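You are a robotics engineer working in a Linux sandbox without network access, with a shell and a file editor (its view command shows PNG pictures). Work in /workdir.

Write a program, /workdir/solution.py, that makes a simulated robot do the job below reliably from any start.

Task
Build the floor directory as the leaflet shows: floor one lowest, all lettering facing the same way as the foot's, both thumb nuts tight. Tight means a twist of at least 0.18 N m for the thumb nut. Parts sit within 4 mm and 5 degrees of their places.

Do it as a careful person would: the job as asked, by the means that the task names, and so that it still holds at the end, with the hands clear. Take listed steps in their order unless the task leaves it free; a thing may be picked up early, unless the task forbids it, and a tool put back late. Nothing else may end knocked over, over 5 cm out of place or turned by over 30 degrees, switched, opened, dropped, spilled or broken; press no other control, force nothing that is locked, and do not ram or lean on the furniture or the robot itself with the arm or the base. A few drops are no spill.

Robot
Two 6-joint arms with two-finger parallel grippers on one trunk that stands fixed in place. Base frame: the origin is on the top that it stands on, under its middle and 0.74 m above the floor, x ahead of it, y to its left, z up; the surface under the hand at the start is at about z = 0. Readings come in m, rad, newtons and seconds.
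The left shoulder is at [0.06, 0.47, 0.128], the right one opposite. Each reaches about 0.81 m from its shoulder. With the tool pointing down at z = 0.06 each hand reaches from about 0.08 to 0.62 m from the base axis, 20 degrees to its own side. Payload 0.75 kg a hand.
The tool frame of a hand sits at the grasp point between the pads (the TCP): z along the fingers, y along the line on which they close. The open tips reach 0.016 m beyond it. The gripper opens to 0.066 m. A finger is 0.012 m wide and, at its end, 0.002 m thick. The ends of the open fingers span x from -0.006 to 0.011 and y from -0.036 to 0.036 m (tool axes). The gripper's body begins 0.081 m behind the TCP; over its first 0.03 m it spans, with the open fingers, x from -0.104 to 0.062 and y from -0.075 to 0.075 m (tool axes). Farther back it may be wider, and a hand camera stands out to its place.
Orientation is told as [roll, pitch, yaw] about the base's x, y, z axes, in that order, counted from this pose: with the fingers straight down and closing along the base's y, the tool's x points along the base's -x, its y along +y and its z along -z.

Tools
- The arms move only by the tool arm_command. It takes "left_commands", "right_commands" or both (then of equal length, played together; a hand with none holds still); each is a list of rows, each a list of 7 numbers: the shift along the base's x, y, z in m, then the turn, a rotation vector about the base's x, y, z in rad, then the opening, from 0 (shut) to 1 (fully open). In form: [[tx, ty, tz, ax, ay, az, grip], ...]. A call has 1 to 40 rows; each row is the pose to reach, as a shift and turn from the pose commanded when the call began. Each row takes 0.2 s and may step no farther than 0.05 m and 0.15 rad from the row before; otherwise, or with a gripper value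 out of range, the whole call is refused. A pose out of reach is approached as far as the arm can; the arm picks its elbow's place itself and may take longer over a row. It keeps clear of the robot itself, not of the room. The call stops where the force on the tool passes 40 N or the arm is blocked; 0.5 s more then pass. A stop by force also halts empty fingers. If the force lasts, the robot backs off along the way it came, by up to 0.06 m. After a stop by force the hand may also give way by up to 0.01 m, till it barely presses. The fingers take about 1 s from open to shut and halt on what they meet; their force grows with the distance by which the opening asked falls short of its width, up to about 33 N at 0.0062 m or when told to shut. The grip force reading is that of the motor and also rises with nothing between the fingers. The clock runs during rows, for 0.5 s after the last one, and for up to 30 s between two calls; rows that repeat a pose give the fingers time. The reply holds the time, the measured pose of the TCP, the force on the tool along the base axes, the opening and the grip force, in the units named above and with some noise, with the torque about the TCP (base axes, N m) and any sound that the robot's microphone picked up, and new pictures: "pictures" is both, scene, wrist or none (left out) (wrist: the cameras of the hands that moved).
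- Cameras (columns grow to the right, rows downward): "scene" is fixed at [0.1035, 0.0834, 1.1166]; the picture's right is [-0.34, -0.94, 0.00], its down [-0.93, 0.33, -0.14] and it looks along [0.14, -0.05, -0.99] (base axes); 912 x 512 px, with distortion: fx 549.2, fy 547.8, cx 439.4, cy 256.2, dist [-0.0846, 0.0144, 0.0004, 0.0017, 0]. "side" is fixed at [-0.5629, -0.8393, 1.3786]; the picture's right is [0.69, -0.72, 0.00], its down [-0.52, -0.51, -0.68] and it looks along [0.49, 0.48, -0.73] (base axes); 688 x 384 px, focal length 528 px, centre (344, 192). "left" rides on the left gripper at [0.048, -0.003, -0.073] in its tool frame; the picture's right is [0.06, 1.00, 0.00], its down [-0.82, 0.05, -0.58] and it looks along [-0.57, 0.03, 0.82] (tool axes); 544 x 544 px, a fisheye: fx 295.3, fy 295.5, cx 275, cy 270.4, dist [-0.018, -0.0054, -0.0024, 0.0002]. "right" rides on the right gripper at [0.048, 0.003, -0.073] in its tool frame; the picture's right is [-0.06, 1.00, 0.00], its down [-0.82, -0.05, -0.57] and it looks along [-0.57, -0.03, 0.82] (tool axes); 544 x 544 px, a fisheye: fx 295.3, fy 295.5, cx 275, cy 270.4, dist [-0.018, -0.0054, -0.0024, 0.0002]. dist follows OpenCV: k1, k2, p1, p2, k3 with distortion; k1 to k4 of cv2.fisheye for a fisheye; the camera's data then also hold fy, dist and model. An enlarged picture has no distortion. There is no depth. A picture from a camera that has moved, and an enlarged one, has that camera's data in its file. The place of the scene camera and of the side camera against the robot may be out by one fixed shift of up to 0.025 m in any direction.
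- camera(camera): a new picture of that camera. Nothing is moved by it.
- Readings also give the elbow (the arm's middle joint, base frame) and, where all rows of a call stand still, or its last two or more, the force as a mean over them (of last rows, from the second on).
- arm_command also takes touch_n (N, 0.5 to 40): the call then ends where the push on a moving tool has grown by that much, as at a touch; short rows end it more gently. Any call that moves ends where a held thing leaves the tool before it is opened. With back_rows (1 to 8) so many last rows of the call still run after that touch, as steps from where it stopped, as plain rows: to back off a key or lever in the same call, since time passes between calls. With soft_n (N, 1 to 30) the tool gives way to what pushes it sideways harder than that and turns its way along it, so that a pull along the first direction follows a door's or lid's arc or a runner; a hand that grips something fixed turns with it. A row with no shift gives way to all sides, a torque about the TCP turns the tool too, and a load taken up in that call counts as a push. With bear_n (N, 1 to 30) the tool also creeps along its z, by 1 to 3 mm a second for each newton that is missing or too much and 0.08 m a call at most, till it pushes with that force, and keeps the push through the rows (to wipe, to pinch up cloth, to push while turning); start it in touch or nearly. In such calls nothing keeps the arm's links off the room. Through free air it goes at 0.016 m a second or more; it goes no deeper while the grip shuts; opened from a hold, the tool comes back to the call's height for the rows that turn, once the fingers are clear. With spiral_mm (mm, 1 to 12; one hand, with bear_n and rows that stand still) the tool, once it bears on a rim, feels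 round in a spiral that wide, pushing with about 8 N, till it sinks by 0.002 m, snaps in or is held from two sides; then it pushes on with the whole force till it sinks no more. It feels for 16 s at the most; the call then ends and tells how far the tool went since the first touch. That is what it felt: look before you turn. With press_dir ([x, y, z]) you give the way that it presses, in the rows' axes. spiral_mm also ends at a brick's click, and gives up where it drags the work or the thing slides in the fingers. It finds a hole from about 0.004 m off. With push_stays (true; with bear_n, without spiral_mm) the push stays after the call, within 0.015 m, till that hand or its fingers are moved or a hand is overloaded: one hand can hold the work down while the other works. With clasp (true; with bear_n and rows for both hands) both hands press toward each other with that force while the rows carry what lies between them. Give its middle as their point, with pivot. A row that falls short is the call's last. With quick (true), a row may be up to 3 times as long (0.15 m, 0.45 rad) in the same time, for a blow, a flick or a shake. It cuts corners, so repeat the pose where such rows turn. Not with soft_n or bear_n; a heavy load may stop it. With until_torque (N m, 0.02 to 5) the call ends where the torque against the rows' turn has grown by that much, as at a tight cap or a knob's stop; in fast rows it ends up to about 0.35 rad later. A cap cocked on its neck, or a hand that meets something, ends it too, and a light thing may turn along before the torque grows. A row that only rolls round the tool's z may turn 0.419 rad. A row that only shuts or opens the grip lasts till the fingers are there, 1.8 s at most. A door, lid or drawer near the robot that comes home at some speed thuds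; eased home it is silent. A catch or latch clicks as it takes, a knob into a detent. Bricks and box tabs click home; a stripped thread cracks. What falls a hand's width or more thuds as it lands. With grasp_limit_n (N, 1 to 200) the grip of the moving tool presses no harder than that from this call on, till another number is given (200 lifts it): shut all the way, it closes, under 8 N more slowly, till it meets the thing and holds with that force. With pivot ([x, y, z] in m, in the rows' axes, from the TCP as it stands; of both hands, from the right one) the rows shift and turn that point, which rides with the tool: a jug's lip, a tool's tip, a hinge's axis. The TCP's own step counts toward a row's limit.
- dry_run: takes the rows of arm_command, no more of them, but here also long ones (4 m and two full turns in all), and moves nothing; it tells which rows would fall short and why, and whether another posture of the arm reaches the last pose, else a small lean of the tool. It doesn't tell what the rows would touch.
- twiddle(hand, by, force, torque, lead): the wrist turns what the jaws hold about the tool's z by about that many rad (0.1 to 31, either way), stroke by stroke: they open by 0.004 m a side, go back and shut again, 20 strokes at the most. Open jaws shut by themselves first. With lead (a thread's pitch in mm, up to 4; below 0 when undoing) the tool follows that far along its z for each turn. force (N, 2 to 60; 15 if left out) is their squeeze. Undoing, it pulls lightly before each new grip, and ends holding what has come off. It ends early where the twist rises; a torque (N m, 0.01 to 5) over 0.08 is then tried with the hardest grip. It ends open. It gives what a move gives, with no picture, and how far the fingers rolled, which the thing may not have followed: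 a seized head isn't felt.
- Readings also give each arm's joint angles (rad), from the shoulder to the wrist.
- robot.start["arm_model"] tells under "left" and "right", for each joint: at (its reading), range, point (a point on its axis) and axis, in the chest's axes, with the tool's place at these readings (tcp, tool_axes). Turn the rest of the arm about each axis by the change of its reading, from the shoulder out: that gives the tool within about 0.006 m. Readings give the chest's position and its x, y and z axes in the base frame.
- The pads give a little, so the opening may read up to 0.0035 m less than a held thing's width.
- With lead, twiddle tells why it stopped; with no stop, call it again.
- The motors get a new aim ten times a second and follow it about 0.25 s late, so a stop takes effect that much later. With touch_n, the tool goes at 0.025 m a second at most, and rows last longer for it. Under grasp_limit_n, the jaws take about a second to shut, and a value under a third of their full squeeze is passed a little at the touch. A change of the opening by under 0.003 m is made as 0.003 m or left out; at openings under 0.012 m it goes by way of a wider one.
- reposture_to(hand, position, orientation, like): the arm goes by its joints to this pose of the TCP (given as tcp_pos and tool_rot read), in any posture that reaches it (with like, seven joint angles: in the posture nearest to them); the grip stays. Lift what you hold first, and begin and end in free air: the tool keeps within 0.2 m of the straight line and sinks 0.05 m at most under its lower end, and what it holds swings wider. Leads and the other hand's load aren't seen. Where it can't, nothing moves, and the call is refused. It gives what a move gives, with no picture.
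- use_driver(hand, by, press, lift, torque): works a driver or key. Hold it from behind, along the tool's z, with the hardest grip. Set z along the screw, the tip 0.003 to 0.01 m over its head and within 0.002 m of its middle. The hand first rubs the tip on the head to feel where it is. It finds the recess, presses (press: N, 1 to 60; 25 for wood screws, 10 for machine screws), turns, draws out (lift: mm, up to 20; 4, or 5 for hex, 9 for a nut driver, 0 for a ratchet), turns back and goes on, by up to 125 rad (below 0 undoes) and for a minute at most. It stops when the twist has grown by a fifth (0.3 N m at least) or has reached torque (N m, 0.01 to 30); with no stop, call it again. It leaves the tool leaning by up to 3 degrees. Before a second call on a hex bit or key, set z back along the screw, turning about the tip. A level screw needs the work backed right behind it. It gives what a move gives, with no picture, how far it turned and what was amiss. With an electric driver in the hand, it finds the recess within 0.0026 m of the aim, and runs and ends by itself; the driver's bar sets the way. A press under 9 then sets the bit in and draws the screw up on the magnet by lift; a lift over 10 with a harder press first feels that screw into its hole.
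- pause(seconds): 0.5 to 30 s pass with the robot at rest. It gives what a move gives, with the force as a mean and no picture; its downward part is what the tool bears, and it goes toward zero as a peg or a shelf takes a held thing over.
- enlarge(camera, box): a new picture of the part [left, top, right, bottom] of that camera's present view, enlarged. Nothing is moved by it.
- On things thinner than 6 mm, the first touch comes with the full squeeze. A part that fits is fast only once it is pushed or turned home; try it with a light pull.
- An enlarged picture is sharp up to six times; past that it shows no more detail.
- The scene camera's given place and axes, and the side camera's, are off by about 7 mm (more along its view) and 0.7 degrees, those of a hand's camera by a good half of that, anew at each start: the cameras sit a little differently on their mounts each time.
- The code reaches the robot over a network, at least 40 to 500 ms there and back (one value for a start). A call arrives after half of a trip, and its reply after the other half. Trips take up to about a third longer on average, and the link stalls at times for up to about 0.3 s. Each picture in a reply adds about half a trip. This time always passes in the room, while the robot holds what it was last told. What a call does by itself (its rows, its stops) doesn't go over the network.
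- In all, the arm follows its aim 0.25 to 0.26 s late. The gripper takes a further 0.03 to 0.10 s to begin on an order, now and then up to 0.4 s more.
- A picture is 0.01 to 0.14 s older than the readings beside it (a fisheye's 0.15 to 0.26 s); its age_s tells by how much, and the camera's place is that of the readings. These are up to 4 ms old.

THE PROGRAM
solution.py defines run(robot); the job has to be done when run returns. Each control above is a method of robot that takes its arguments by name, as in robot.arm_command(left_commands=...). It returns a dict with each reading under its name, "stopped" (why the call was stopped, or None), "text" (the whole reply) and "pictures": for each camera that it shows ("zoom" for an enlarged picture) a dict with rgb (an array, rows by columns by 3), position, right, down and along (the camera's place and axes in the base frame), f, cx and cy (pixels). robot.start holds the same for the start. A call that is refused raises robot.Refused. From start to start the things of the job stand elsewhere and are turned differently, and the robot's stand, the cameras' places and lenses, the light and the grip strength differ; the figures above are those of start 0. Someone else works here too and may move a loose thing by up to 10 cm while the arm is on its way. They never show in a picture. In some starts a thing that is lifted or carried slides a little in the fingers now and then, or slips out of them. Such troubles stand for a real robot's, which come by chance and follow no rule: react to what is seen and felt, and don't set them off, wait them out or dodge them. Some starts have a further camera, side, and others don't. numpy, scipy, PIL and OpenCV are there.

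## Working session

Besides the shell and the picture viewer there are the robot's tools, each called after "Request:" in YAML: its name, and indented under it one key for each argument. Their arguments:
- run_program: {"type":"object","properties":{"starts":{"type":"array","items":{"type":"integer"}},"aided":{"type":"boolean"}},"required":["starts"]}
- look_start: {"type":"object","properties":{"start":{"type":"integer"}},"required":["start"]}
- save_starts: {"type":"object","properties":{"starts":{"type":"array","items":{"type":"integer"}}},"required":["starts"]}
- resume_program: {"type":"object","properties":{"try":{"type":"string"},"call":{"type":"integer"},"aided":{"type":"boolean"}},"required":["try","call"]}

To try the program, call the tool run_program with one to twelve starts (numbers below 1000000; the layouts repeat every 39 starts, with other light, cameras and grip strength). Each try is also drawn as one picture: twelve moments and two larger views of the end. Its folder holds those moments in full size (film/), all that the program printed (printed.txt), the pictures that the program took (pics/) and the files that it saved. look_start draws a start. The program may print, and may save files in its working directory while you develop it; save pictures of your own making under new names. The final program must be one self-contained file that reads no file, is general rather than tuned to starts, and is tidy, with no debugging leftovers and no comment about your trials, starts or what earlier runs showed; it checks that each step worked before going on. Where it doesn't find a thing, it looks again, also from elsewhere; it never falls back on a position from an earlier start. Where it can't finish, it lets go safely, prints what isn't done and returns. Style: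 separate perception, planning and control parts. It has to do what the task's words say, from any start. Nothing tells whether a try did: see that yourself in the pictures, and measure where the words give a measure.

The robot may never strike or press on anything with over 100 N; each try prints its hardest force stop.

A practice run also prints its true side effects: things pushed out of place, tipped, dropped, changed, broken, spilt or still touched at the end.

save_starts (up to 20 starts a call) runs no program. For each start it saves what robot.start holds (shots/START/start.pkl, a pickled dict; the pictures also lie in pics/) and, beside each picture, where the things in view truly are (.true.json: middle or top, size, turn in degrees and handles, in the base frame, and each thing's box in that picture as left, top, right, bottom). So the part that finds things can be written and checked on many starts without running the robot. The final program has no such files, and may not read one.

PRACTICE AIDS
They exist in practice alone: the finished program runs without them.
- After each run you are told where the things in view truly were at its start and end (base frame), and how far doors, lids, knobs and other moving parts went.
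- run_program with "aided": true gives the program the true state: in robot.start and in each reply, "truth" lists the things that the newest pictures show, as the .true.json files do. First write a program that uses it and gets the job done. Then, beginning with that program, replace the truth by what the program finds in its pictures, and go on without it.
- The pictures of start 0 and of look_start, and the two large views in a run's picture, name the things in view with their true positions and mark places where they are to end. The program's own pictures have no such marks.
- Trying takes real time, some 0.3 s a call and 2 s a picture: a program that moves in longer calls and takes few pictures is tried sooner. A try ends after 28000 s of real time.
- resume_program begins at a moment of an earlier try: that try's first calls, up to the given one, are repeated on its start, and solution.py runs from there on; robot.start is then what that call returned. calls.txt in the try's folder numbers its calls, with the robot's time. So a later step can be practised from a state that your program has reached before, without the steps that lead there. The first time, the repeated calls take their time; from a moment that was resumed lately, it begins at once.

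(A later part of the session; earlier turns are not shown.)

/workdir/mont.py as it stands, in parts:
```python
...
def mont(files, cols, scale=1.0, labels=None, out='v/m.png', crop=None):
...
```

```bash
cd /workdir && cat src/i_grasp.py src/e_search.py
```

```text
# ======================================================================================================
# Planning: grasps and changes of grasp
# ======================================================================================================

PAD = np.array([0.0035, 0.0, 0.012])
Grasp = collections.namedtuple("Grasp", "pose width cost")


def pinches(points, closing, approach, tilts, width, pad=PAD, cost=0.0):
    """Grasps at points of a thing that close along one of its axes, and come along another or tilted from it."""
    grasps = []
    for point, side, tilt in itertools.product(points, (1, -1), tilts):
        y, z = side * closing, turn(tilt * DEG * side * closing) @ approach
        rotation = np.c_[np.cross(y, z), y, z]
        grasps.append(Grasp(frame(rotation, point - rotation @ pad), width, cost + (tilt / 45) ** 2))
    return grasps


def along_x(places, y, z):
    return [np.array([x, y, z]) for x in places]


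def board_grasps(half, height):
    places, tilts = np.array([-1, -0.6, -0.2, -0.1, 0, 0.1, 0.2, 0.6, 1]) * (half - 0.018), (-42, -30, -20, -12, 0, 12, 20, 30, 42)
    grasps = pinches(along_x(places, 0, height - 0.012), EY, -EZ, tilts, THICKNESS)
    for side in (-1, 1):
        grasps += pinches(along_x(places[::4], -side * 0.0023, height / 2), EZ, side * EY, (-20, 0, 20), height, cost=2)
    return grasps + pinches(along_x(places[::4], 0, 0.012), EY, EZ, (-30, 0, 30), THICKNESS, cost=2)


def post_grasps():
    grasps, tilts = [], (-80, -60, -45, -30, -15, 0, 15, 30, 45, 60, 80)
    for closing, across, cost in ((EY, EX, 0), (EX, EY, 0.5)):
        grasps += pinches([(POST_LENGTH - 0.015) * EZ], closing, -EZ, tilts, 2 * POST_HALF, cost=cost)
        for side in (-1, 1):
            grasps += pinches([0.06 * EZ, 0.11 * EZ], closing, side * across, (-25, 0, 25), 2 * POST_HALF, cost=2)
    return grasps


def rail_grasps():
    places = np.array([-0.09, -0.06, -0.03, 0, 0.03, 0.06, 0.09])
    grasps = pinches(along_x(places, 0, 0.007), EY, -EZ, (-35, -20, 0, 20, 35), 0.026)
    grasps += pinches(along_x(places[::3], 0, 0.003), EY, EZ, (-25, 0, 25), 0.026, cost=2)
    for side in (-1, 1):
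        grasps += pinches(along_x(places[1::2], 0, 0.01), EZ, side * EY, (-25, 0, 25), RAIL_HEIGHT, cost=2)
    return grasps


def nut_grasps():
    grasps, pad = [], np.array([0, 0, 0.012])
    for bearing in np.arange(0, np.pi, np.pi / 6):
        closing = rot_z(bearing) @ EY
        grasps += pinches([0.011 * EZ], closing, -EZ, (-15, -10, -5, 0, 5, 10, 15), 2 * NUT_RADIUS, pad)
        grasps += pinches([0.011 * EZ], closing, -EZ, (-45, -30, 30, 45), 2 * NUT_RADIUS)
        grasps += pinches([0.011 * EZ], closing, EZ, (0,), 2 * NUT_RADIUS, pad, cost=2)
    return grasps


GRASPS = {SLAT: board_grasps(SLAT_HALF, SLAT_HEIGHT), PLATE: board_grasps(PLATE_HALF, PLATE_HEIGHT),
          POST: post_grasps(), RAIL: rail_grasps(), NUT: nut_grasps()}


def open_gap(width):
    """The opening with which the fingers go round a thing of this width."""
    return min(width + (0.012 if width < 0.01 else 0.018), OPENING)


def backed(tool, distance):
    return tool @ shift(z=-distance)


def crowding(grasps, others):
    """For each pair of grasps on one thing, the hardship of two hands holding it so; infinite where they clash."""
    these, those = (np.array([moved_balls(g.pose, hand_balls(open_gap(g.width))) for g in group]) for group in (grasps, others))
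    gaps = np.array([(np.linalg.norm(those[:, :, None, :3] - balls[:, :3], axis=-1) - those[..., 3:] - balls[:, 3]).min((1, 2))
                     for balls in these])
    return np.where(gaps > 0.003, 2 + (0.06 / np.maximum(gaps, 0.003)) ** 1.5, np.inf)


@functools.lru_cache(maxsize=None)
def crowding_table(shape):
    return crowding(GRASPS[shape], GRASPS[shape])


def droop(shape, grasp):
    """The hardship of carrying a thing by a point far from its middle."""
    middle = shape.blocks[0][0][:3, 3]
    return (norm((apply(grasp.pose, PAD) - middle)[:2]) / 0.1) ** 2


class Transfer:
    """Plans how a thing gets into a hand that holds it fit for its mating: by picking it up, by handing it over,
    and by setting it down for a fresh grasp. The worth of a grasp is the hardship that is left from it on."""

    RELAY, HOVER, LIFT = 12.0, 0.06, 0.045

    def __init__(self, world, thing, mating):
        self.world, self.thing, self.mating, self.grasps = world, thing, mating, GRASPS[thing.shape]
        own = np.array([grasp.cost + droop(thing.shape, grasp) for grasp in self.grasps])
        self.final = {hand: own + [cost for cost, _ in mating.options(hand, self.grasps)] for hand in HANDS}
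        self.worth = dict(self.final)
        if thing.shape is NUT:
            upright = np.array([grasp.pose[2, 2] < -0.6 for grasp in self.grasps])
            relayed = np.where(upright, own + self.RELAY + min(costs.min() for costs in self.final.values()), np.inf)
            self.worth = {hand: np.minimum(self.worth[hand], relayed) for hand in HANDS}
        for _ in range(2):
            self.worth = {hand: np.minimum(self.worth[hand], own + (crowding_table(thing.shape) + self.worth[other_hand(hand)]).min(1))
                          for hand in HANDS}

    def picking_cost(self, room, pose, grasp):
        tool = pose @ grasp.pose
        if tool[2, 2] > -0.15 or apply(tool, TIP)[2] < 0.0005:
            return np.inf
        return room.cost([tool, backed(tool, self.HOVER), raised(tool, self.LIFT)], 0.003)

    def picking_room(self, hand, width):
        support = self.thing.parent
        near = [t for t in self.world.things if t is self.thing or support in self.world.things and t.rides_on(support)]
        return Room(self.world, hand, open_gap(width), touching=near, alone=True)

    def pick(self, shunned=()):
        """The hand and the grasp with which to pick the thing up from where it rests."""
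        best, best_cost, rooms = None, np.inf, functools.lru_cache(None)(self.picking_room)
        for worth, hand, number in sorted((w, hand, n) for hand in HANDS for n, w in enumerate(self.worth[hand])):
            if worth >= best_cost:
                break
            grasp = self.grasps[number]
            cost = worth + self.picking_cost(rooms(hand, grasp.width), self.thing.pose, grasp)
            cost += 3 * sum(hand == h and grasp is g for h, g in shunned)
            if cost < best_cost:
                best, best_cost = (hand, grasp), cost
        if best is None:
            raise Trouble(f"no way to pick up the {self.thing.name}")
        return best

    def change_cost(self, hand, held):
        """The hardship that is left if the thing first goes to another grasp."""
        costs = [(crowding([held], self.grasps)[0] + self.worth[other_hand(hand)]).min()]
        if self.thing.shape is NUT:
            costs.append(self.RELAY + min(final.min() for final in self.final.values()))
        return min(costs)

    def handover(self, giver, held):
        """The other hand's grasp and the pose in the air at which it takes the thing over; None if there is none."""
        taker, costs = other_hand(giver), crowding([held], self.grasps)[0] + self.worth[other_hand(giver)]
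        rooms = {hand: Room(self.world, hand, OPENING, without=[self.thing], alone=True) for hand in HANDS}
        best, best_cost = None, np.inf
        for number in np.argsort(costs)[:12]:
            grasps = {giver: held, taker: self.grasps[number]}
            for pose, hardship in self.meeting_poses(grasps["left"].pose, grasps["right"].pose):
                if costs[number] + hardship < best_cost:
                    tools = {hand: pose @ grasps[hand].pose for hand in HANDS}
                    cost = costs[number] + hardship
                    for hand in HANDS:
                        if cost < best_cost:
                            cost += rooms[hand].cost([tools[hand], backed(tools[hand], self.HOVER)], 0.02)
                    if cost < best_cost and self.arms_apart(tools) and rooms[giver].spare(self.thing.shape, pose) > 0.03:
                        best, best_cost = (self.grasps[number], pose), cost
        return best

    def arms_apart(self, tools):
        left, right = (self.world.arm_balls(hand, posture(hand, tools[hand]), 0.0) for hand in HANDS)
        hand = FINGERS + len(HAND_BALLS)
        return min(ball_gap(left[hand:], right), ball_gap(left, right[hand:])) > 0.03

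    @staticmethod
    def meeting_poses(left, right):
        """Poses of the thing that bring two grasps between the arms, each with a hardship."""
        wrists = [apply(tool, (0, 0, -HAND_LENGTH)) for tool in (left, right)]
        middle = (left[:3, 3] + right[:3, 3]) / 2
        across, under = unit(wrists[0] - wrists[1]), middle - (wrists[0] + wrists[1]) / 2
        under = under - across * (under @ across)
        under = unit(under) if norm(under) > 0.01 else unit(np.cross(across, left[:3, 1]))
        level = np.array([np.cross(under, across), across, -under])
        for x, y, z, pitch in itertools.product((0.2, 0.28, 0.36), (-0.08, 0, 0.08), (0.14, 0.22, 0.31), (0, -25, -50)):
            rotation = rot_y(pitch * DEG) @ level
            yield frame(rotation, np.array([x, y, z]) - rotation @ middle), 2 * z + (pitch / 50) ** 2

    def relay(self, hand, held):
        """A free spot on the table at which to set the thing down, so that a better grasp can be had."""
        givers, takers = self.picking_room(hand, held.width), {h: self.picking_room(h, held.width) for h in HANDS}
        goals = sorted((cost, h, n) for h in HANDS for n, cost in enumerate(self.final[h]) if cost < np.inf)[:12]
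        others = [thing for thing in self.world.things if not thing.parent]
        best, best_cost = None, np.inf
        for spot in itertools.product(np.arange(0.12, 0.45, 0.04), np.arange(-0.28, 0.3, 0.04)):
            if min(footprint_gap(thing, spot) for thing in others) > 0.045:
                poses = [flat_pose(*spot, yaw) for yaw in np.arange(0, 2 * np.pi, np.pi / 4)]
                give, pose = min(((self.picking_cost(givers, pose, held), pose) for pose in poses), key=lambda item: item[0])
                for cost, taker, number in goals:
                    for turned in poses[::2] if give + cost < best_cost else ():
                        total = give + cost + self.picking_cost(takers[taker], turned, self.grasps[number])
                        if total < best_cost:
                            best, best_cost = pose, total
        return best


# ======================================================================================================
# Planning: viewpoints
# ======================================================================================================

def viewpoint(world, eyes, hand, points, distance, wish, keep_off=()):
    """Joint angles from which a hand's camera shows the points; wish(ray) is the hardship of looking along a ray.
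    The other arm needs room for the postures in keep_off. None if there is no such place."""
    room, centre, options = Room(world, hand, OPENING), points.mean(0), []
    room.others = np.vstack([room.others] + [world.arm_balls(other_hand(hand), q) for q in keep_off])
    for bearing, elevation, stretch in itertools.product(np.arange(-180, 180, 15), (5, 20, 35, 50, 65, 80), (0.8, 1, 1.3, 1.7)):
        tool = viewing_pose(hand, centre, bearing * DEG, elevation * DEG, stretch * distance)
        q = posture(hand, tool)
        if q is not None:
            ray = unit(centre - apply(tool, camera_mount(hand)[:3, 3]))
            way = np.abs(q - world.limbs[hand].joints).max()
            options.append((0.3 * strain(q) + 4 * np.log(stretch) ** 2 + wish(ray) + 0.3 * way, q))
    best, best_cost = None, np.inf
    for cost, q in sorted(options, key=lambda option: option[0]):
        if cost >= best_cost:
            break
        if room.clearance(q) > 0.03:
            with world.supposing(hand, q):
                share = eyes.shown(hand, points).mean()
            if share > 0 and cost + 8 * (1 - share) < best_cost:
                best, best_cost = q, cost + 8 * (1 - share)
    return best


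def looking(direction, weight=3.0, either_way=False):
    """A wish for the line of sight."""
    def wish(ray):
        along = ray @ unit(direction)
        return weight * (1 - (abs(along) if either_way else along))

    return wish


def dipping(degrees, weight=6.0):
    return lambda ray: weight * (np.arcsin(-ray[2]) - degrees * DEG) ** 2


# ======================================================================================================
# Perception: searching the table
# ======================================================================================================

def dark(colours):
    return colours.mean(-1) < -0.5


def wooden(colours):
    return colours[..., 0] - colours[..., 2] > 0.25


def plain(colours):
    return (np.abs(colours[..., 0] - colours[..., 2]) < 0.11) & (np.abs(colours.mean(-1) + 0.1) < 0.4)


class TopView:
    """A picture redrawn as seen from straight above, in which shapes that rest on the table are sought.
    Colours are logarithms, counted from the table's."""

    CELL, CORNER, SIZE = 0.0025, np.array([-0.08, -0.66]), (340, 528)

    def __init__(self, view, camera, hidden):
        self.view, self.back, self.levels = view, inverse(camera), {}
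        self.grid = self.CORNER + self.CELL * np.stack(np.indices(self.SIZE), -1)
        seen = self.seen(0.0)[2::4, 2::4]
        shown = view.shows(seen) & (np.abs(self.grid[2::4, 2::4, 0] - 0.33) < 0.4)
        shown[shown] = ~hidden(seen[shown])
        self.shown = np.kron(shown, np.ones((4, 4), bool))
        self.table = table_colour(view, camera, hidden)
        self.bare = self.tinted(plain, 0.0)

    def tinted(self, tint, height):
        """1 where the colour is of this tint, -1 where it is not, 0 where nothing is seen."""
        return np.where(tint(self.view.colours(self.seen(height)) - self.table), 1, -1).astype(np.float32) * self.shown

    def seen(self, height):
        return apply(self.back, np.dstack([self.grid, np.full(self.SIZE, height)]))

    def edges(self, height):
        """Edge strength (0 to 1) times cosine and sine of twice, and of four times, the edge's direction."""
        level = round(height / 0.004)
        if level not in self.levels:
            image = self.view.colours(self.seen(level * 0.004))
            across_y, across_x = cv2.Sobel(image, -1, 1, 0) / 8, cv2.Sobel(image, -1, 0, 1) / 8
            parts = [(across_y ** 2 - across_x ** 2).sum(-1), -2 * (across_x * across_y).sum(-1)]
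            twice = (cv2.GaussianBlur(parts[0], (0, 0), 0.9) + 1j * cv2.GaussianBlur(parts[1], (0, 0), 0.9)) * self.shown
            size = np.abs(twice) + 1e-12
            strength = np.sqrt(size) / (np.sqrt(size) + 0.03)
            maps = [strength * (twice / size) ** n / n for n in (1, 2)]
            self.levels[level] = np.array([part for m in maps for part in (m.real, m.imag)], np.float32)
        return self.levels[level]

    def candidates(self, shape, rest, tint, allowed, count):
        """The likeliest poses, within the mask allowed, of a shape that rests on the table as rest says.
        Its edges show, it has the tint, and the table round it is bare."""
        eye = apply(inverse(rest), (0, 0, 5.0))
        points, directions, _ = shape.edges_from(eye)
        keep = ~shape.hides(eye, points)
        points, directions = apply(rest, points[keep]), directions[keep] @ rest[:3, :3].T
        level = np.flatnonzero((np.abs(directions[:, 2]) < 0.1) & (points[:, 2] < 0.06))
        half = np.abs(points[level, :2]).max(0)
        chosen = level[np.linspace(0, len(level) - 1, 48).astype(int)]
        points, headings = points[chosen], np.arctan2(directions[chosen, 1], directions[chosen, 0])
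        rim = np.array([(u, v) for u in np.linspace(-1, 1, 5) for v in np.linspace(-1, 1, 5) if max(abs(u), abs(v)) == 1])
        regions = [(self.bare, rim * (half + 0.012))]
        if tint:
            regions.append((self.tinted(tint, points[:, 2].mean()), rim * half * np.resize((0.7, 0.5), (16, 1))))
        best, best_yaw = np.zeros(self.SIZE, np.float32), np.zeros(self.SIZE)
        for yaw in np.arange(0, (np.pi if norm(half) > 0.03 else 0.01), 0.007 / norm(half)):
            total, spin = np.zeros(self.SIZE, np.float32), rot_z(yaw)[:2, :2].T
            for point, angle in zip(points, headings + yaw):
                weights = np.float32([np.cos(2 * angle), np.sin(2 * angle), np.cos(4 * angle), np.sin(4 * angle)])
                total += self.fetched(np.tensordot(weights, self.edges(point[2]), 1), point[:2] @ spin)
            for image, spots in regions:
                share = sum(self.fetched(image, spot) for spot in spots @ spin)
                total += np.where(share > 2, share, -100)
            better = total > best
            best[better], best_yaw[better] = total[better], yaw
        best[~allowed] = 0
        poses, floor = [], 0.6 * best.max()
        while len(poses) < count and best.max() > floor:
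            cell = np.unravel_index(best.argmax(), self.SIZE)
            poses.append(flat_pose(*self.grid[cell], best_yaw[cell]) @ rest)
            best[np.linalg.norm(self.grid - self.grid[cell], axis=-1) < 0.012] = 0
        return poses

    def fetched(self, image, offset):
        return np.roll(image, -np.round(offset / self.CELL).astype(int), (0, 1))


def table_colour(view, camera, hidden):
    spots = np.array([(x, y, 0) for x in np.arange(0.05, 0.6, 0.02) for y in np.arange(-0.5, 0.5, 0.02)])
    seen = apply(inverse(camera), spots)
    seen = seen[view.shows(seen) & ~hidden(seen)]
    if not len(seen):
        return np.median(view.logs, (0, 1))
    colours = view.colours(seen)
    bluer = colours[:, 2] - colours[:, 0]
    return np.median(colours[bluer >= np.percentile(bluer, 45)], 0)


class CardSearch:
    """Gathers evidence for the leaflet's pose: along its outline, paper is lighter and warmer than the rest."""

    def __init__(self):
        ranges = np.arange(0.4, 0.8, 0.01), np.arange(-0.3, 0.3, 0.01), np.arange(-120, -59, 3) * DEG
        self.places = np.array(np.meshgrid(*ranges), np.float32).reshape(3, -1).T
        self.votes = np.zeros(len(self.places))

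    def add(self, view, camera):
        points, directions, _ = LEAFLET.edges_from(np.zeros(3))
        inward = np.cross(np.cross(EX, unit(CARD_RIDGE + CARD_DEPTH * EY)), directions[20::64])
        paper = cv2.morphologyEx(view.logs @ np.float32([1.3, 0.4, -0.7]), cv2.MORPH_CLOSE, np.ones((25, 25)))
        paper[view.logs.mean(-1) < np.percentile(view.logs.mean(-1), 80) - 0.8] = np.nan
        x, y, yaw = self.places.T
        for point, way in zip(points[20::64], inward):
            tones = []
            for u, v, z in (point + 0.008 * way, point - 0.008 * way):
                spots = np.c_[x + u * np.cos(yaw) - v * np.sin(yaw), y + u * np.sin(yaw) + v * np.cos(yaw), z + 0 * x]
                seen = apply(inverse(camera), spots).reshape(-1, 21, 3)
                tones.append(np.where(view.shows(seen), view.sample(paper, view.project(seen)), np.nan).ravel())
            self.votes += np.nan_to_num(np.clip((tones[0] - tones[1]) / 0.12, -1, 1) - 0.3)

    def best(self):
        good = self.votes >= self.votes.max() - 1.5
        return flat_pose(*self.places[good].mean(0)) if self.votes.max() > 5 else None
```

```bash
cd /workdir && awk '$1>=530' runs/019_start2/log.txt | cut -c1-190 | grep -v "roll 0.04\|roll 0.03" | head -150
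```

```text
 533  900.1  held pad[-0.  -3.  11.1] z[0.0, 0.17, -0.99] x[-0.0, -1.0, -0.2] gap 24.2
 535  902.2   fit left  second nut  n= 64 m=0.97 |x|=1.2 [0.2 2.  0.9] [ 0.1 -0.1 -0.1]
 535  902.2 BROUGHT ('left', (-1, np.float64(5.235987755982988)))
 535  902.2 CHECKPOINT brought real 286
 536  905.9  travel left [329.9  43.6 277.8] err [1.5 3.  1. ]
 538  912.2  travel right [402.1 -72.9 280.3] err [-0.2  0.4  0.6]
 539  912.2   fit left  rail        n= 91 m=0.88 |x|=3.6 [ 3.2 -1.6  0.4] [-0.1 -0.1 -0.3]
 539  912.2   fit left  second post n= 41 m=0.88 |x|=3.2 [ 1.4 -1.5 -0. ] [0.1 0.1 0. ]
 539  912.2   fit left  second nut  n= 64 m=0.94 |x|=0.2 [ 0.1  0.2 -0.1] [ 0.2 -0.1 -0. ]
 540  912.2   fit right rail        n=446 m=0.90 |x|=2.8 [ 1.6  0.8 -1.1] [-0.4  0.2 -0.5]
 540  912.2   fit right second post n=101 m=0.95 |x|=3.3 [ 0.7 -1.8 -0. ] [0.1 0.1 0.1]
 540  912.2   fit right second nut  n= 60 m=0.88 |x|=0.3 [ 0.   0.2 -0.2] [-0.3 -0.  -0. ]
 540  912.2  measured [-104.1   -1.7  255.1] [ -0.2   0.2 -60.5] sd [ 0.4  0.7  0.4 17.3 10.4 13.3] pad[-0.1 -5.2 10.4] z[-0.0, 0.17, -0.99] x[0.0, -1.0, -0.2]
 543  917.3  hover True [-0.2  0.5  1.2] F [  8.5 -13.1   5. ]
 544  917.3   fit left  rail        n= 86 m=0.86 |x|=2.1 [ 1.7 -0.1  0.3] [-0.  -0.  -0.2]
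 544  917.3   fit left  second post n= 41 m=0.93 |x|=2.0 [ 0.6 -0.8  0. ] [0.1 0.1 0. ]
 544  917.3   fit left  second nut  n= 65 m=0.92 |x|=0.2 [0. 0. 0.] [ 0.1  0.  -0. ]
 545  917.3   fit right rail        n=452 m=0.93 |x|=2.0 [ 1.   0.4 -0.3] [-0.3  0.  -0.3]
 545  917.3   fit right second post n=103 m=0.94 |x|=2.1 [ 0.4 -0.8  0.2] [0.1 0.1 0. ]
 545  917.3   fit right second nut  n= 63 m=0.87 |x|=0.6 [-0.2  0.4 -0.3] [0.1 0.1 0. ]
 545  917.3  measured [-108.6    0.3  248.1] [  0.3  -0.1 -60. ] sd [ 0.4  0.6  0.3 13.3  7.9 13.2] pad[-0.1 -5.2 10.5] z[0.0, 0.17, -0.99] x[0.0, -1.0, -0.2]
 545  917.3   worst rail [-0.2  0.4  0.1]
 545  917.3   worst second post [-0.3  0.5  0.1]
 549  923.9  hover True [ 0.3 -0.3 -0.9] F [ 10.9 -17.4   7.7]
 550  925.3  slide [0.8 0.7 1. ] [ 0.1 -0.1  0.1] F [ 10.5 -16.5   8.8]
 551  925.3   fit left  rail        n= 91 m=0.90 |x|=1.9 [ 0.8 -0.7 -0. ] [-0.  -0.  -0.2]
 551  925.3   fit left  second post n= 45 m=0.96 |x|=1.4 [ 0.4 -0.4  0. ] [ 0.1  0.  -0. ]
 551  925.3   fit left  second nut  n= 65 m=0.88 |x|=0.2 [ 0.1 -0.1  0.2] [ 0.3 -0.3 -0. ]
 552  925.3   fit right rail        n=456 m=0.95 |x|=1.7 [ 0.8 -0.2 -0.3] [-0.2 -0.1 -0.2]
 552  925.3   fit right second post n= 87 m=0.92 |x|=1.4 [ 0.2 -0.7 -0.1] [0.1 0.  0. ]
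 552  925.3   fit right second nut  n= 91 m=0.87 |x|=1.4 [-0.3  0.6 -0.7] [2.  0.4 0.1]
 552  925.3  measured [-106.9    0.7  235. ] [  2.2  -1.  -59.9] sd [ 0.4  0.6  0.3 12.4 10.4 21.9] pad[-0.  -5.7 11. ] z[0.0, 0.13, -0.99] x[0.0, -1.0, -0.1]
 555  929.3   fit left  rail        n=228 m=0.98 |x|=2.9 [ 2.5 -0.3 -0.9] [-0.1 -0.  -0.2]
 555  929.3   fit left  second post n=  0 m=0.00 |x|=0.0 [0. 0. 0.] [0. 0. 0.]
 555  929.3   fit left  second nut  n= 94 m=0.95 |x|=1.3 [0.4 0.6 1.3] [ 0.1 -0.  -0. ]
 556  929.3   fit right rail        n=451 m=0.94 |x|=1.0 [ 0.5  0.3 -0.1] [-0.1 -0.1 -0.1]
 556  929.3   fit right second post n= 86 m=0.94 |x|=1.4 [ 0.2 -0.5 -0.1] [0.1 0.1 0. ]
 556  929.3   fit right second nut  n= 93 m=0.81 |x|=0.9 [-0.2  0.4  0.4] [-0.2  0.  -0. ]
 556  929.3  measured [-107.6    0.1  235.4] [ -0.1   0.  -60. ] sd [0.4 0.4 0.2 5.7 5.4 6.3] None
 558  932.4  hold [ 0.4 -0.1 12.1] height 6.1 tilt 9.8
 560  937.9  roll 5.00 q6 2.514 lag 0.003 twist 0.06 gap 24.6 [([0.33, 0.038, 0.244], -180.0), ([0.33, -0.178, 0.238], 23.0)]
 564  942.8   fit left  rail        n=246 m=0.97 |x|=2.3 [ 2.1  0.6 -0.6] [-0.1 -0.   0. ]
 564  942.8   fit left  second post n=  0 m=0.00 |x|=0.0 [0. 0. 0.] [0. 0. 0.]
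 564  942.8   fit left  second nut  n= 92 m=0.92 |x|=1.0 [0.5 0.9 0.7] [ 0.  -0.1 -0. ]
 565  942.8   fit right rail        n=448 m=0.93 |x|=1.1 [ 0.3  0.7 -0.5] [-0.1 -0.   0. ]
 565  942.8   fit right second post n=103 m=0.94 |x|=1.3 [ 0.2 -0.3 -0. ] [ 0.1  0.1 -0.1]
 565  942.8   fit right second nut  n= 91 m=0.79 |x|=1.2 [0.6 0.5 0.1] [-0.1 -0.   0. ]
 565  942.8  measured [-106.5    0.   234.7] [ -0.2  -0.  -60. ] sd [0.4 0.5 0.2 5.9 5.6 7.2] None
 566  944.6  hold [-0.6 -0.1 12.1] height 5.5 tilt 9.8
 568  949.9  roll 5.00 q6 2.512 lag 0.005 twist 0.03 gap 25.0 [([0.329, 0.039, 0.243], -93.0), ([0.33, -0.178, 0.238], 24.0)]
 572  954.9   fit left  rail        n=238 m=0.96 |x|=2.0 [ 1.4  0.7 -0.9] [-0.1 -0.1 -0.2]
 572  954.9   fit left  second post n=  0 m=0.00 |x|=0.0 [0. 0. 0.] [0. 0. 0.]
 572  954.9   fit left  second nut  n= 93 m=0.94 |x|=1.6 [-0.8 -1.   1.1] [ 0.1 -0.1 -0. ]
 573  954.9   fit right rail        n=456 m=0.95 |x|=0.7 [ 0.5  0.1 -0.2] [-0.1 -0.  -0.1]
 573  954.9   fit right second post n=121 m=0.96 |x|=0.4 [-0.  -0.2 -0.1] [ 0.   0.  -0.1]
 573  954.9   fit right second nut  n= 88 m=0.68 |x|=0.9 [-0.5  0.  -0. ] [-0.1  0.  -0. ]
 573  954.9  measured [-108.     0.4  234. ] [ -0.2  -0.  -60. ] sd [0.4 0.5 0.2 6.1 5.7 8. ] None
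 576  959.7  hold [ 1.4 -0.  11.1] height 4.7 tilt 9.3
 578  964.7  roll 5.00 q6 2.512 lag 0.009 twist 0.05 gap 26.1 [([0.33, 0.04, 0.243], -29.0), ([0.33, -0.179, 0.238], 23.0)]
 582  969.6   fit left  rail        n=273 m=0.97 |x|=2.2 [ 1.4 -1.1 -0.4] [-0.1 -0.   0.4]
 582  969.6   fit left  second post n=  0 m=0.00 |x|=0.0 [0. 0. 0.] [0. 0. 0.]
 582  969.6   fit left  second nut  n= 90 m=0.93 |x|=1.1 [ 0.8 -0.7  0.7] [ 0.1 -0.1  0. ]
 583  969.6   fit right rail        n=451 m=0.94 |x|=0.8 [ 0.5  0.3 -0.3] [-0.1 -0.  -0. ]
 583  969.6   fit right second post n= 98 m=0.94 |x|=0.7 [-0.  -0.4 -0.2] [ 0.  0. -0.]
 583  969.6   fit right second nut  n= 92 m=0.78 |x|=1.2 [-0.5  0.4 -0.1] [-0.1  0.  -0. ]
 583  969.6  measured [-108.5   -0.2  233.2] [ -0.2  -0.  -60. ] sd [0.4 0.5 0.2 6.2 5.8 8.7] None
 585  972.8  hold [ 0.7  0.1 11.5] height 3.9 tilt 9.6
 587  977.9  roll 4.99 q6 2.516 lag 0.009 twist 0.03 gap 24.6 [([0.331, 0.039, 0.242], 45.0), ([0.33, -0.178, 0.238], 24.0)]
 591  982.9   fit left  rail        n=237 m=0.97 |x|=2.0 [ 1.5  0.  -0.7] [-0.1 -0.   0.3]
 591  982.9   fit left  second post n=  0 m=0.00 |x|=0.0 [0. 0. 0.] [0. 0. 0.]
 591  982.9   fit left  second nut  n= 96 m=0.94 |x|=1.3 [0.3 1.3 0.9] [ 0.1 -0.1 -0. ]
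 592  982.9   fit right rail        n=443 m=0.94 |x|=1.2 [ 0.3  0.8 -0.3] [-0.1 -0.   0.1]
 592  982.9   fit right second post n=117 m=0.95 |x|=0.7 [ 0.  -0.3 -0.1] [ 0.   0.  -0.1]
 592  982.9   fit right second nut  n= 91 m=0.82 |x|=1.3 [ 0.6  0.6 -0.1] [-0.1 -0.   0. ]
 592  982.9  measured [-107.2   -0.1  232.4] [ -0.2  -0.1 -60. ] sd [0.4 0.5 0.2 6.3 5.9 9.4] None
 595  987.6  hold [ 0.3 -0.5 12.1] height 3.1 tilt 9.4
 597  992.9  roll 4.99 q6 2.515 lag 0.008 twist 0.04 gap 26.1 [([0.327, 0.04, 0.241], 123.0), ([0.328, -0.178, 0.239], 24.0)]
 601  998.5   fit left  rail        n=287 m=0.96 |x|=1.7 [ 1.1  0.9 -0.5] [-0.  -0.1 -0.2]
 601  998.5   fit left  second post n=  0 m=0.00 |x|=0.0 [0. 0. 0.] [0. 0. 0.]
 601  998.5   fit left  second nut  n= 92 m=0.90 |x|=1.3 [-0.2 -1.   0.9] [ 0.1 -0.  -0. ]
 602  998.5   fit right rail        n=446 m=0.96 |x|=0.9 [ 0.6  0.  -0.1] [-0.  -0.  -0.1]
 602  998.5   fit right second post n=100 m=0.98 |x|=0.6 [-0.1 -0.3 -0.2] [ 0.1  0.  -0. ]
 602  998.5   fit right second nut  n= 90 m=0.83 |x|=1.1 [ 0.6  0.4 -0.1] [-0. -0.  0.]
 602  998.5  measured [-108.    -0.5  231.7] [ -0.3  -0.2 -60. ] sd [ 0.4  0.5  0.2  6.3  5.9 10. ] None
 608 1007.4  hold [ 0.6 -0.1 13.1] height 2.4 tilt 9.8
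 610 1012.6  roll 4.99 q6 2.508 lag 0.012 twist 0.06 gap 25.0 [([0.325, 0.04, 0.24], 180.0), ([0.326, -0.178, 0.239], 24.0)]
 614 1017.6   fit left  rail        n=281 m=0.98 |x|=1.5 [ 1.1  0.2 -0.6] [-0.1 -0.1 -0.2]
 614 1017.6   fit left  second post n=  0 m=0.00 |x|=0.0 [0. 0. 0.] [0. 0. 0.]
 614 1017.6   fit left  second nut  n= 88 m=0.86 |x|=1.1 [-0.2 -0.4  0.9] [ 0.1 -0.  -0. ]
 615 1017.6   fit right rail        n=445 m=0.95 |x|=0.7 [ 0.5  0.2 -0.2] [-0.   0.  -0.1]
 615 1017.6   fit right second post n= 77 m=0.97 |x|=0.7 [ 0.1 -0.3 -0.1] [0. 0. 0.]
 615 1017.6   fit right second nut  n= 87 m=0.78 |x|=1.0 [ 0.4  0.6 -0.2] [-0.  -0.1  0. ]
 615 1017.6  measured [-108.3   -0.6  230.9] [ -0.3  -0.2 -60. ] sd [ 0.4  0.5  0.2  6.4  6.1 10.6] None
 618 1022.3  hold [ 1.1  0.6 11.7] height 1.6 tilt 9.6
 620 1027.3  roll 4.99 q6 2.508 lag 0.012 twist 0.05 gap 26.1 [([0.329, 0.04, 0.239], -105.0), ([0.33, -0.178, 0.238], 24.0)]
 624 1032.2   fit left  rail        n=311 m=0.56 |x|=1.9 [-0.3 -1.8 -0.2] [-0.1  0.1  0.1]
 624 1032.2   fit left  second post n= 16 m=0.25 |x|=0.3 [-0.1 -0.1  0. ] [ 0. -0. -0.]
 624 1032.2   fit left  second nut  n= 66 m=0.27 |x|=2.8 [-2.6  2.7 -0.1] [-0. -0. -0.]
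 625 1032.2   fit right rail        n=427 m=0.69 |x|=4.3 [-0.2  1.   2. ] [ 0.   0.5 -0.1]
 625 1032.2   fit right second post n= 78 m=0.49 |x|=2.1 [ 0.6 -1.4 -0.2] [-0.   0.   0.1]
 625 1032.2   fit right second nut  n= 73 m=0.37 |x|=3.0 [-3.5 -0.  -0.6] [-0.1 -0.2 -0. ]
 625 1032.2 Traceback (most recent call last):
  File "solution.py", line 2429, in run
    try: JOB.work()
         ~~~~~~~~^^
  File "solution.py", line 2324, in work
    step()
    ~~~~^^
  File "solution.py", line 2311, in nut
    self.studs.remove(self.fit(NutFitter, NutMating(self.world, self.world.thing(name), self.studs))[0])
                      ~~~~~~~~^^^^^^^^^^^^^^^^^^^^^^^^^^^^^^^^^^^^^^^^^^^^^^^^^^^^^^^^^^^^^^^^^^^^^^
  File "solution.py", line 2297, in fit
    fitter.work()
    ~~~~~~~~~~~^^
  File "solution.py", line 2003, in work
    return self.release()
           ~~~~~~~~~~~~^^
  File "solution.py", line 2167, in release
    self.screw_down()
    ~~~~~~~~~~~~~~~^^
  File "solution.py", line 2173, in screw_down
    self.take_hold(first, axis)
    ~~~~~~~~~~~~~~^^^^^^^^^^^^^
  File "solution.py", line 2381, in f
    r=old(s,*a,**k)
  File "solution.py", line 2203, in take_hold
    self.measure()
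    ~~~~~~~~~~~~^^
  File "solution.py", line 2381, in f
    r=old(s,*a,**k)
  File "solution.py", line 2029, in measure
    raise Lost(self.thing)
<run_path>.Lost: the second nut is not where it should be
 625 1032.2 END real 507
```

```bash
cd /workdir && cat mont.py && python3 -c "
from mont import mont
mont(['runs/019_start2/o_%04d.jpg'%n for n in (614,615,624,625)],2,0.9,None,'v/a.png')"; tail -22 runs/019_start2/calls.txt | cut -c1-200; ls runs/019_start2 | grep -v "^o_"
```

```text
import sys, numpy as np, cv2
def mont(files, cols, scale=1.0, labels=None, out='v/m.png', crop=None):
    ims=[]
    for i,f in enumerate(files):
        im=cv2.imread(f) if isinstance(f,str) else f
        if crop: im=im[crop[1]:crop[3],crop[0]:crop[2]]
        im=cv2.resize(im,None,fx=scale,fy=scale,interpolation=cv2.INTER_AREA if scale<1 else cv2.INTER_CUBIC)
        cv2.putText(im,str(labels[i]) if labels else (f.split('/')[-1] if isinstance(f,str) else str(i)),(4,16),0,0.5,(0,255,255),1)
        ims.append(im)
    H=max(i.shape[0] for i in ims);W=max(i.shape[1] for i in ims)
    rows=(len(ims)+cols-1)//cols
    M=np.zeros((rows*H,cols*W,3),np.uint8)
    for k,im in enumerate(ims):
        r,c=divmod(k,cols); M[r*H:r*H+im.shape[0],c*W:c*W+im.shape[1]]=im
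    cv2.imwrite(out,M)
604 1002.1 s arm_command
605 1003.5 s arm_command
606 1005.0 s arm_command
607 1006.4 s arm_command
608 1007.4 s arm_command
609 1010.3 s arm_command
610 1012.6 s arm_command
611 1013.6 s arm_command
612 1015.6 s arm_command
613 1017.6 s arm_command
614 1017.7 s camera
615 1018.0 s enlarge
616 1019.8 s arm_command
617 1021.2 s arm_command
618 1022.3 s arm_command
619 1025.1 s arm_command
620 1027.3 s arm_command
621 1028.3 s arm_command
622 1030.4 s arm_command
623 1032.2 s arm_command
624 1032.3 s camera
625 1032.7 s enlarge
calls.txt
ck_0429_744.3.pkl
ck_0525_888.3.pkl
ck_0535_902.2.pkl
film
film.png
log.txt
pics
printed.txt
solution.py
```

View /workdir/v/a.png

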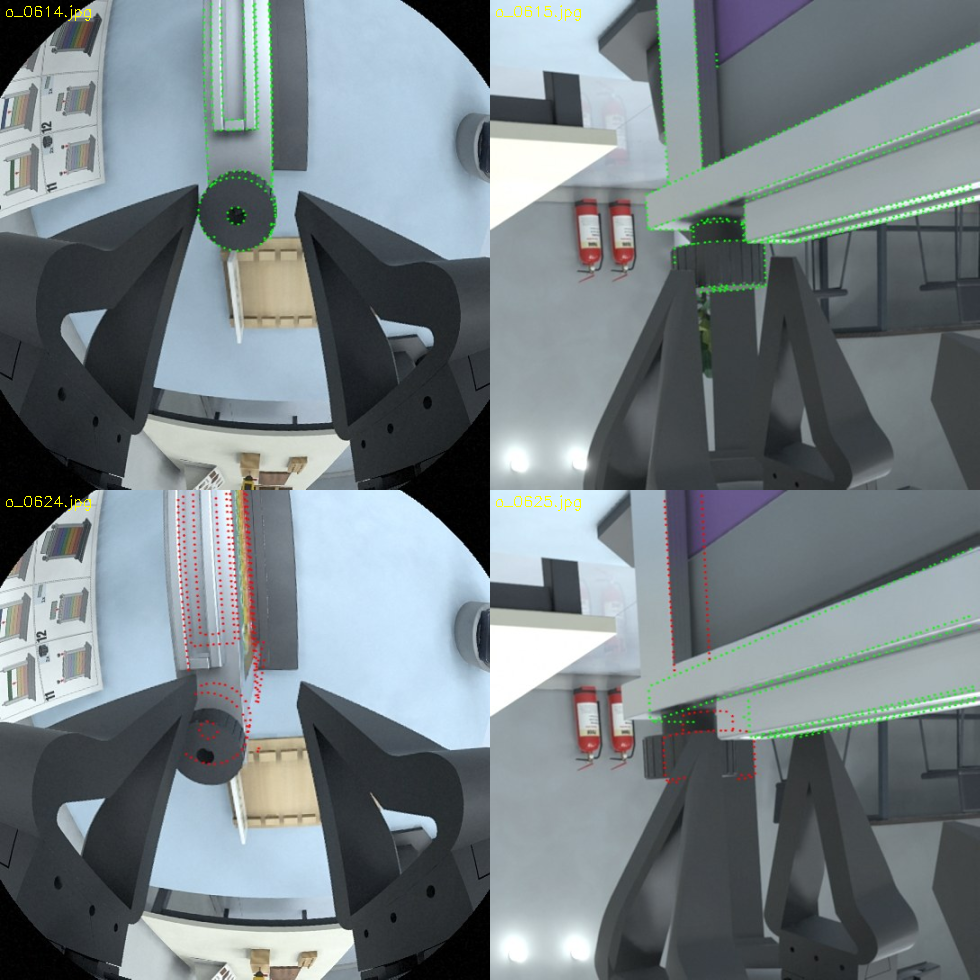

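```bash
cd /workdir && cat dev/ed.py && cat src/c_fit.py | sed -n 95,252p; awk '$1>=429 && $1<=526' runs/019_start2/log.txt | grep "hold\|roll\|STOP" | cut -c1-150 | tail -32
```

```text
def sub(f,a,b,n=1):
    f=f if '/' in f else __import__('glob').glob(f'/workdir/src/{f}_*.py')[0]
    s=open(f).read(); assert s.count(a)>=1,(f,a); open(f,'w').write(s.replace(a,b) if n==0 else s.replace(a,b,n))
def cut(f,a,b,new):
    """replace from the start of a up to (not including) b"""
    f=f if '/' in f else __import__('glob').glob(f'/workdir/src/{f}_*.py')[0]
    s=open(f).read(); i=s.index(a); j=len(s) if b is None else s.index(b,i+1); open(f,'w').write(s[:i]+new+s[j:])
    def ring(self, x, y, z, radius):
        angle = np.linspace(0, 2 * np.pi, 120, endpoint=False)
        cos, sin = np.cos(angle), np.sin(angle)
        self.lines.append((np.c_[x + radius * cos, y + radius * sin, z + 0 * cos], np.c_[-sin, cos, 0 * cos]))
        return self

    def solid(self, x0, x1, y0, y1, z0, z1):
        self.solids.append((np.vstack([np.eye(3), -np.eye(3)]), np.array([x1, y1, z1, -x0, -y0, -z0])))
        return self

    def block(self, x0, x1, y0, y1, z0, z1, pose=np.eye(4)):
        low, high = np.array([x0, y0, z0]), np.array([x1, y1, z1])
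        self.blocks.append((pose @ shift(*(low + high) / 2), (high - low) / 2))
        return self

    def box(self, x0, x1, y0, y1, z0, z1, bottom=True):
        self.rectangle(x0, x1, y0, y1, z1)
        if bottom:
            self.rectangle(x0, x1, y0, y1, z0)
        for x, y in itertools.product((x0, x1), (y0, y1)):
            self.line((x, y, z0), (x, y, z1))
        return self.solid(x0, x1, y0, y1, z0, z1)

    def rod(self, radius, z0, z1):
        """An upright cylinder round the z axis; the lines of its outline depend on the viewpoint."""
        self.rods.append((np.eye(4), radius, z0, z1))
        angle = np.arange(16) * np.pi / 8
        sides = np.vstack([np.c_[np.cos(angle), np.sin(angle), 0 * angle], EZ, -EZ])
        self.solids.append((sides, np.r_[np.full(16, 0.98 * radius), z1, -z0]))
        return self

    def add(self, other, pose):
        rotation, origin = pose[:3, :3], pose[:3, 3]
        self.lines += [(apply(pose, points), directions @ rotation.T) for points, directions in other.lines]
        self.rods += [(pose @ rod[0], *rod[1:]) for rod in other.rods]
        self.solids += [(normals @ rotation.T, limits + normals @ rotation.T @ origin) for normals, limits in other.solids]
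        return self

    def edges_from(self, eye):
        """Points on the edges, their directions and the number of their line, for an eye in this frame."""
        lines = list(self.lines)
        for pose, radius, z0, z1 in self.rods:
            x, y, _ = apply(inverse(pose), eye)
            if np.hypot(x, y) > 1.2 * radius:
                for angle in np.arctan2(y, x) + np.array([-1, 1]) * np.arccos(radius / np.hypot(x, y)):
                    ends = [(radius * np.cos(angle), radius * np.sin(angle), z) for z in (z0, z1)]
                    lines += Shape().line(*apply(pose, ends)).lines
        numbers = np.concatenate([np.full(len(points), k) for k, (points, _) in enumerate(lines)])
        return np.vstack([p for p, _ in lines]), np.vstack([d for _, d in lines]), numbers

    def hides(self, eye, points, grow=-0.00005):
        """Which of the points lie behind or inside this shape, seen from the eye (all in this frame)."""
        hidden = np.zeros(len(points), bool)
        rays = points - eye
        for normals, limits in self.solids:
            room = limits + grow - normals @ eye
            rate = rays @ normals.T
            at = room / np.where(np.abs(rate) < 1e-12, 1e-12, rate)
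            enter = np.where(rate < -1e-12, at, 0).max(1)
            leave = np.where(rate >= -1e-12, at, 1).min(1)
            hidden |= np.maximum(enter, 0) < np.minimum(leave, 1)
        return hidden


class Fit:
    """Lays a shape's edges on a picture's edges. The shape is expected at the pose guess (camera frame),
    give or take a small move with the covariance doubt; hidden(points) tells what lies behind other things.
    Results: pose, x and cov (the move, in units of the doubt), count (edge points in view), match (the
    share of them that was found) and score."""

    NOISE, BEVEL = 2.0, 0.0002

    def __init__(self, view, shape, guess, doubt, hidden=None, starts=30, spacing=5):
        self.view, self.shape, self.guess, self.hidden, self.spacing = view, shape, guess, hidden, spacing
        self.root, self.x, self.cov = np.linalg.cholesky(doubt), np.zeros(6), np.eye(6)
        for reach, tries in ((None, starts), (9, min(starts, 8)), (4, 1)):
            if not self._measure(reach):
                self.count, self.match, self.score = 0, 0.0, 0.0
                break
            self._settle(tries)
        self.pose = self.place(self.x)

    def place(self, x):
        return self.guess @ small_move(self.root @ x)

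    @staticmethod
    def outline(view, shape, pose, hidden, spacing):
        """Evenly spaced points on the edges that should be seen, with their pixels, normals and line numbers."""
        eye = inverse(pose)[:3, 3]
        points, directions, numbers = shape.edges_from(eye)
        seen = apply(pose, points)
        keep = view.shows(seen)
        points, directions, numbers, seen = points[keep], directions[keep], numbers[keep], seen[keep]
        pixels = view.project(seen)
        if len(points):
            step = np.r_[0, np.linalg.norm(np.diff(pixels, axis=0), axis=1) * (np.diff(numbers) == 0)]
            keep = np.diff(np.floor(np.cumsum(step) / spacing), prepend=0) > 0
            keep[keep] = ~shape.hides(eye, points[keep])
            if hidden and keep.any():
                keep[keep] = ~hidden(seen[keep])
            points, directions, pixels, numbers = points[keep], directions[keep], pixels[keep], numbers[keep]
        along = view.project(apply(pose, points + 1e-4 * directions)) - pixels
        along /= np.linalg.norm(along, axis=1, keepdims=True) + 1e-12
        return points, pixels, along[:, ::-1] * (1, -1), numbers

    def _measure(self, reach):
        """Linearise the edges' motion about x and collect the picture's edges near them."""
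        pose = self.place(self.x)
        points, pixels, normals, self.numbers = self.outline(self.view, self.shape, pose, self.hidden, self.spacing)
        self.count = len(points)
        if self.count < 6:
            return False
        moved = np.array([self.view.project(apply(self.place(self.x + 0.01 * e), points)) for e in np.eye(6)])
        self.slope = ((moved - pixels) * normals).sum(-1).T / 0.01
        self.reach = reach or int(np.clip(3 * np.percentile(np.linalg.norm(self.slope, axis=1), 80), 6, 80))
        self.offset, self.strength = self.view.edges_across(pixels, normals, self.reach)
        self.bevel = np.hypot(0.25, self.BEVEL * self.view.focal[0] / np.linalg.norm(apply(pose, points), axis=1).mean())
        return True

    def _support(self, moves, blur):
        """For trial moves of x: each point's best edge, as its support (0 to 1) and its offset."""
        gap = self.offset[None] - (moves @ self.slope.T)[..., None]
        support = self.strength[None] * np.exp(-0.5 * np.minimum((gap / blur) ** 2, 60))
        best = support.argmax(-1)
        return support.max(-1), self.offset[np.arange(self.count)[None], best]

    def _settle(self, tries):
        """Climb from several starts, with ever less blur, and keep the best summit."""
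        moves = np.zeros((1, 6))
        if tries > 1:
            typical = np.sqrt((self.slope ** 2).sum(1).mean())
            pool = np.random.default_rng(0).normal(size=(16 * tries, 6)) * min(1.2, self.reach / (2.5 * typical))
            every = slice(None, None, 1 + self.count // 200)
            gap = self.offset[None, every] - (pool @ self.slope[every].T)[..., None]
            rough = (self.strength[None, every] / (1 + (gap / (self.reach / 8)) ** 2)).max(-1).sum(1)
            moves = np.vstack([moves, pool[np.argsort(-rough)[:tries]]])
        for stage, blur in enumerate(np.geomspace(max(self.reach / 5, 1.5), 1.0, 12 if tries > 1 else 6)):
            support, target = self._support(moves, blur)
            if stage in (4, 8) and len(moves) > 4:
                keep = np.argsort(-support.sum(1))[:max(4, len(moves) // 3)]
                moves, support, target = moves[keep], support[keep], target[keep]
            trust = support / max(self.NOISE, blur) ** 2
            normal = (self.slope.T[None] * trust[:, None]) @ self.slope + np.eye(6)
            moves = np.linalg.solve(normal, ((trust * target) @ self.slope - self.x)[..., None])[..., 0]
        support, target = self._support(moves, 1.2)
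        scores = support.sum(1) - ((self.x + moves) ** 2).sum(1)
        best = int(scores.argmax())
        self.score, self.match = float(scores[best]), float((support[best] > 0.2).mean())
        self.x = self.x + (moves[best] if tries > 1 else self._weigh(support[best] / self.NOISE ** 2, target[best]))

    def _weigh(self, trust, target):
        """The last move. An edge is rounded, so a whole line may show a little to one side, however long it is."""
        lines = (self.numbers == np.unique(self.numbers)[:, None]) * trust
        shared = (lines @ self.slope).T / (lines.sum(1) + self.bevel ** -2)
        self.cov = np.linalg.inv((self.slope.T * trust) @ self.slope - shared @ lines @ self.slope + np.eye(6))
        return self.cov @ ((trust * target) @ self.slope - shared @ lines @ target - self.x)


 447  764.0  hold [ 1.9  0.3 13.1] height 5.7 tilt 1.0
 449  768.6  roll 4.98 q6 2.525 lag 0.010 twist 0.03 gap 25.4 [([0.328, -0.177, 0.244], 119.0)]
 457  778.8  hold [ 1.7 -0.  12. ] height 5.0 tilt 0.9
 459  783.4  roll 4.98 q6 2.519 lag 0.010 twist 0.03 gap 24.2 [([0.329, -0.177, 0.243], -164.0)]
 467  793.1  hold [ 0.6  0.3 11.4] height 4.2 tilt 0.8
 469  797.8  roll 4.99 q6 2.514 lag 0.015 twist 0.04 gap 25.7 [([0.329, -0.178, 0.242], -88.0)]
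 475  805.0  hold [ 1. -1. 12.] height 3.4 tilt 0.9
 477  809.8  roll 4.99 q6 2.513 lag 0.014 twist 0.02 gap 25.7 [([0.329, -0.178, 0.242], -14.0)]
 487  822.6  hold [ 1.4  0.2 12.2] height 2.7 tilt 0.8
 489  827.3  roll 4.98 q6 2.513 lag 0.015 twist 0.03 gap 24.2 [([0.33, -0.177, 0.241], 62.0)]
 498  838.3  hold [ 1.  -0.5 11.9] height 1.8 tilt 1.0
 500  843.0  roll 4.99 q6 2.520 lag 0.011 twist 0.05 gap 25.7 [([0.328, -0.177, 0.24], 139.0)]
 508  852.6  hold [ 1.2  0.  11.4] height 1.0 tilt 1.1
 509  854.4  roll 1.40 q6 -1.068 lag 0.006 twist 0.09 gap 25.7 [([0.329, -0.18, 0.24], 58.0)]
 511  864.7  roll 3.59 q6 2.518 lag 0.009 twist 0.03 gap 25.7 [([0.329, -0.179, 0.239], -148.0)]
 517  872.0  hold [ 1.1 -0.6 11.3] height 0.2 tilt 0.9
 519  883.5 STOP arm_command stopped in row 6 (right hand): the torque grew by the amount asked; the commanded pose is now the measured one 
 520  884.3  roll 0.04 q6 0.786 lag 0.026 twist 0.27 gap 24.2 [([0.327, -0.179, 0.239], 26.0)]
 521  885.1  roll 0.04 q6 0.818 lag 0.029 twist 0.33 gap 24.2 [([0.327, -0.179, 0.239], 24.0)]
 522  886.0  roll 0.04 q6 0.849 lag 0.033 twist 0.32 gap 24.2 [([0.327, -0.179, 0.239], 22.0)]
```

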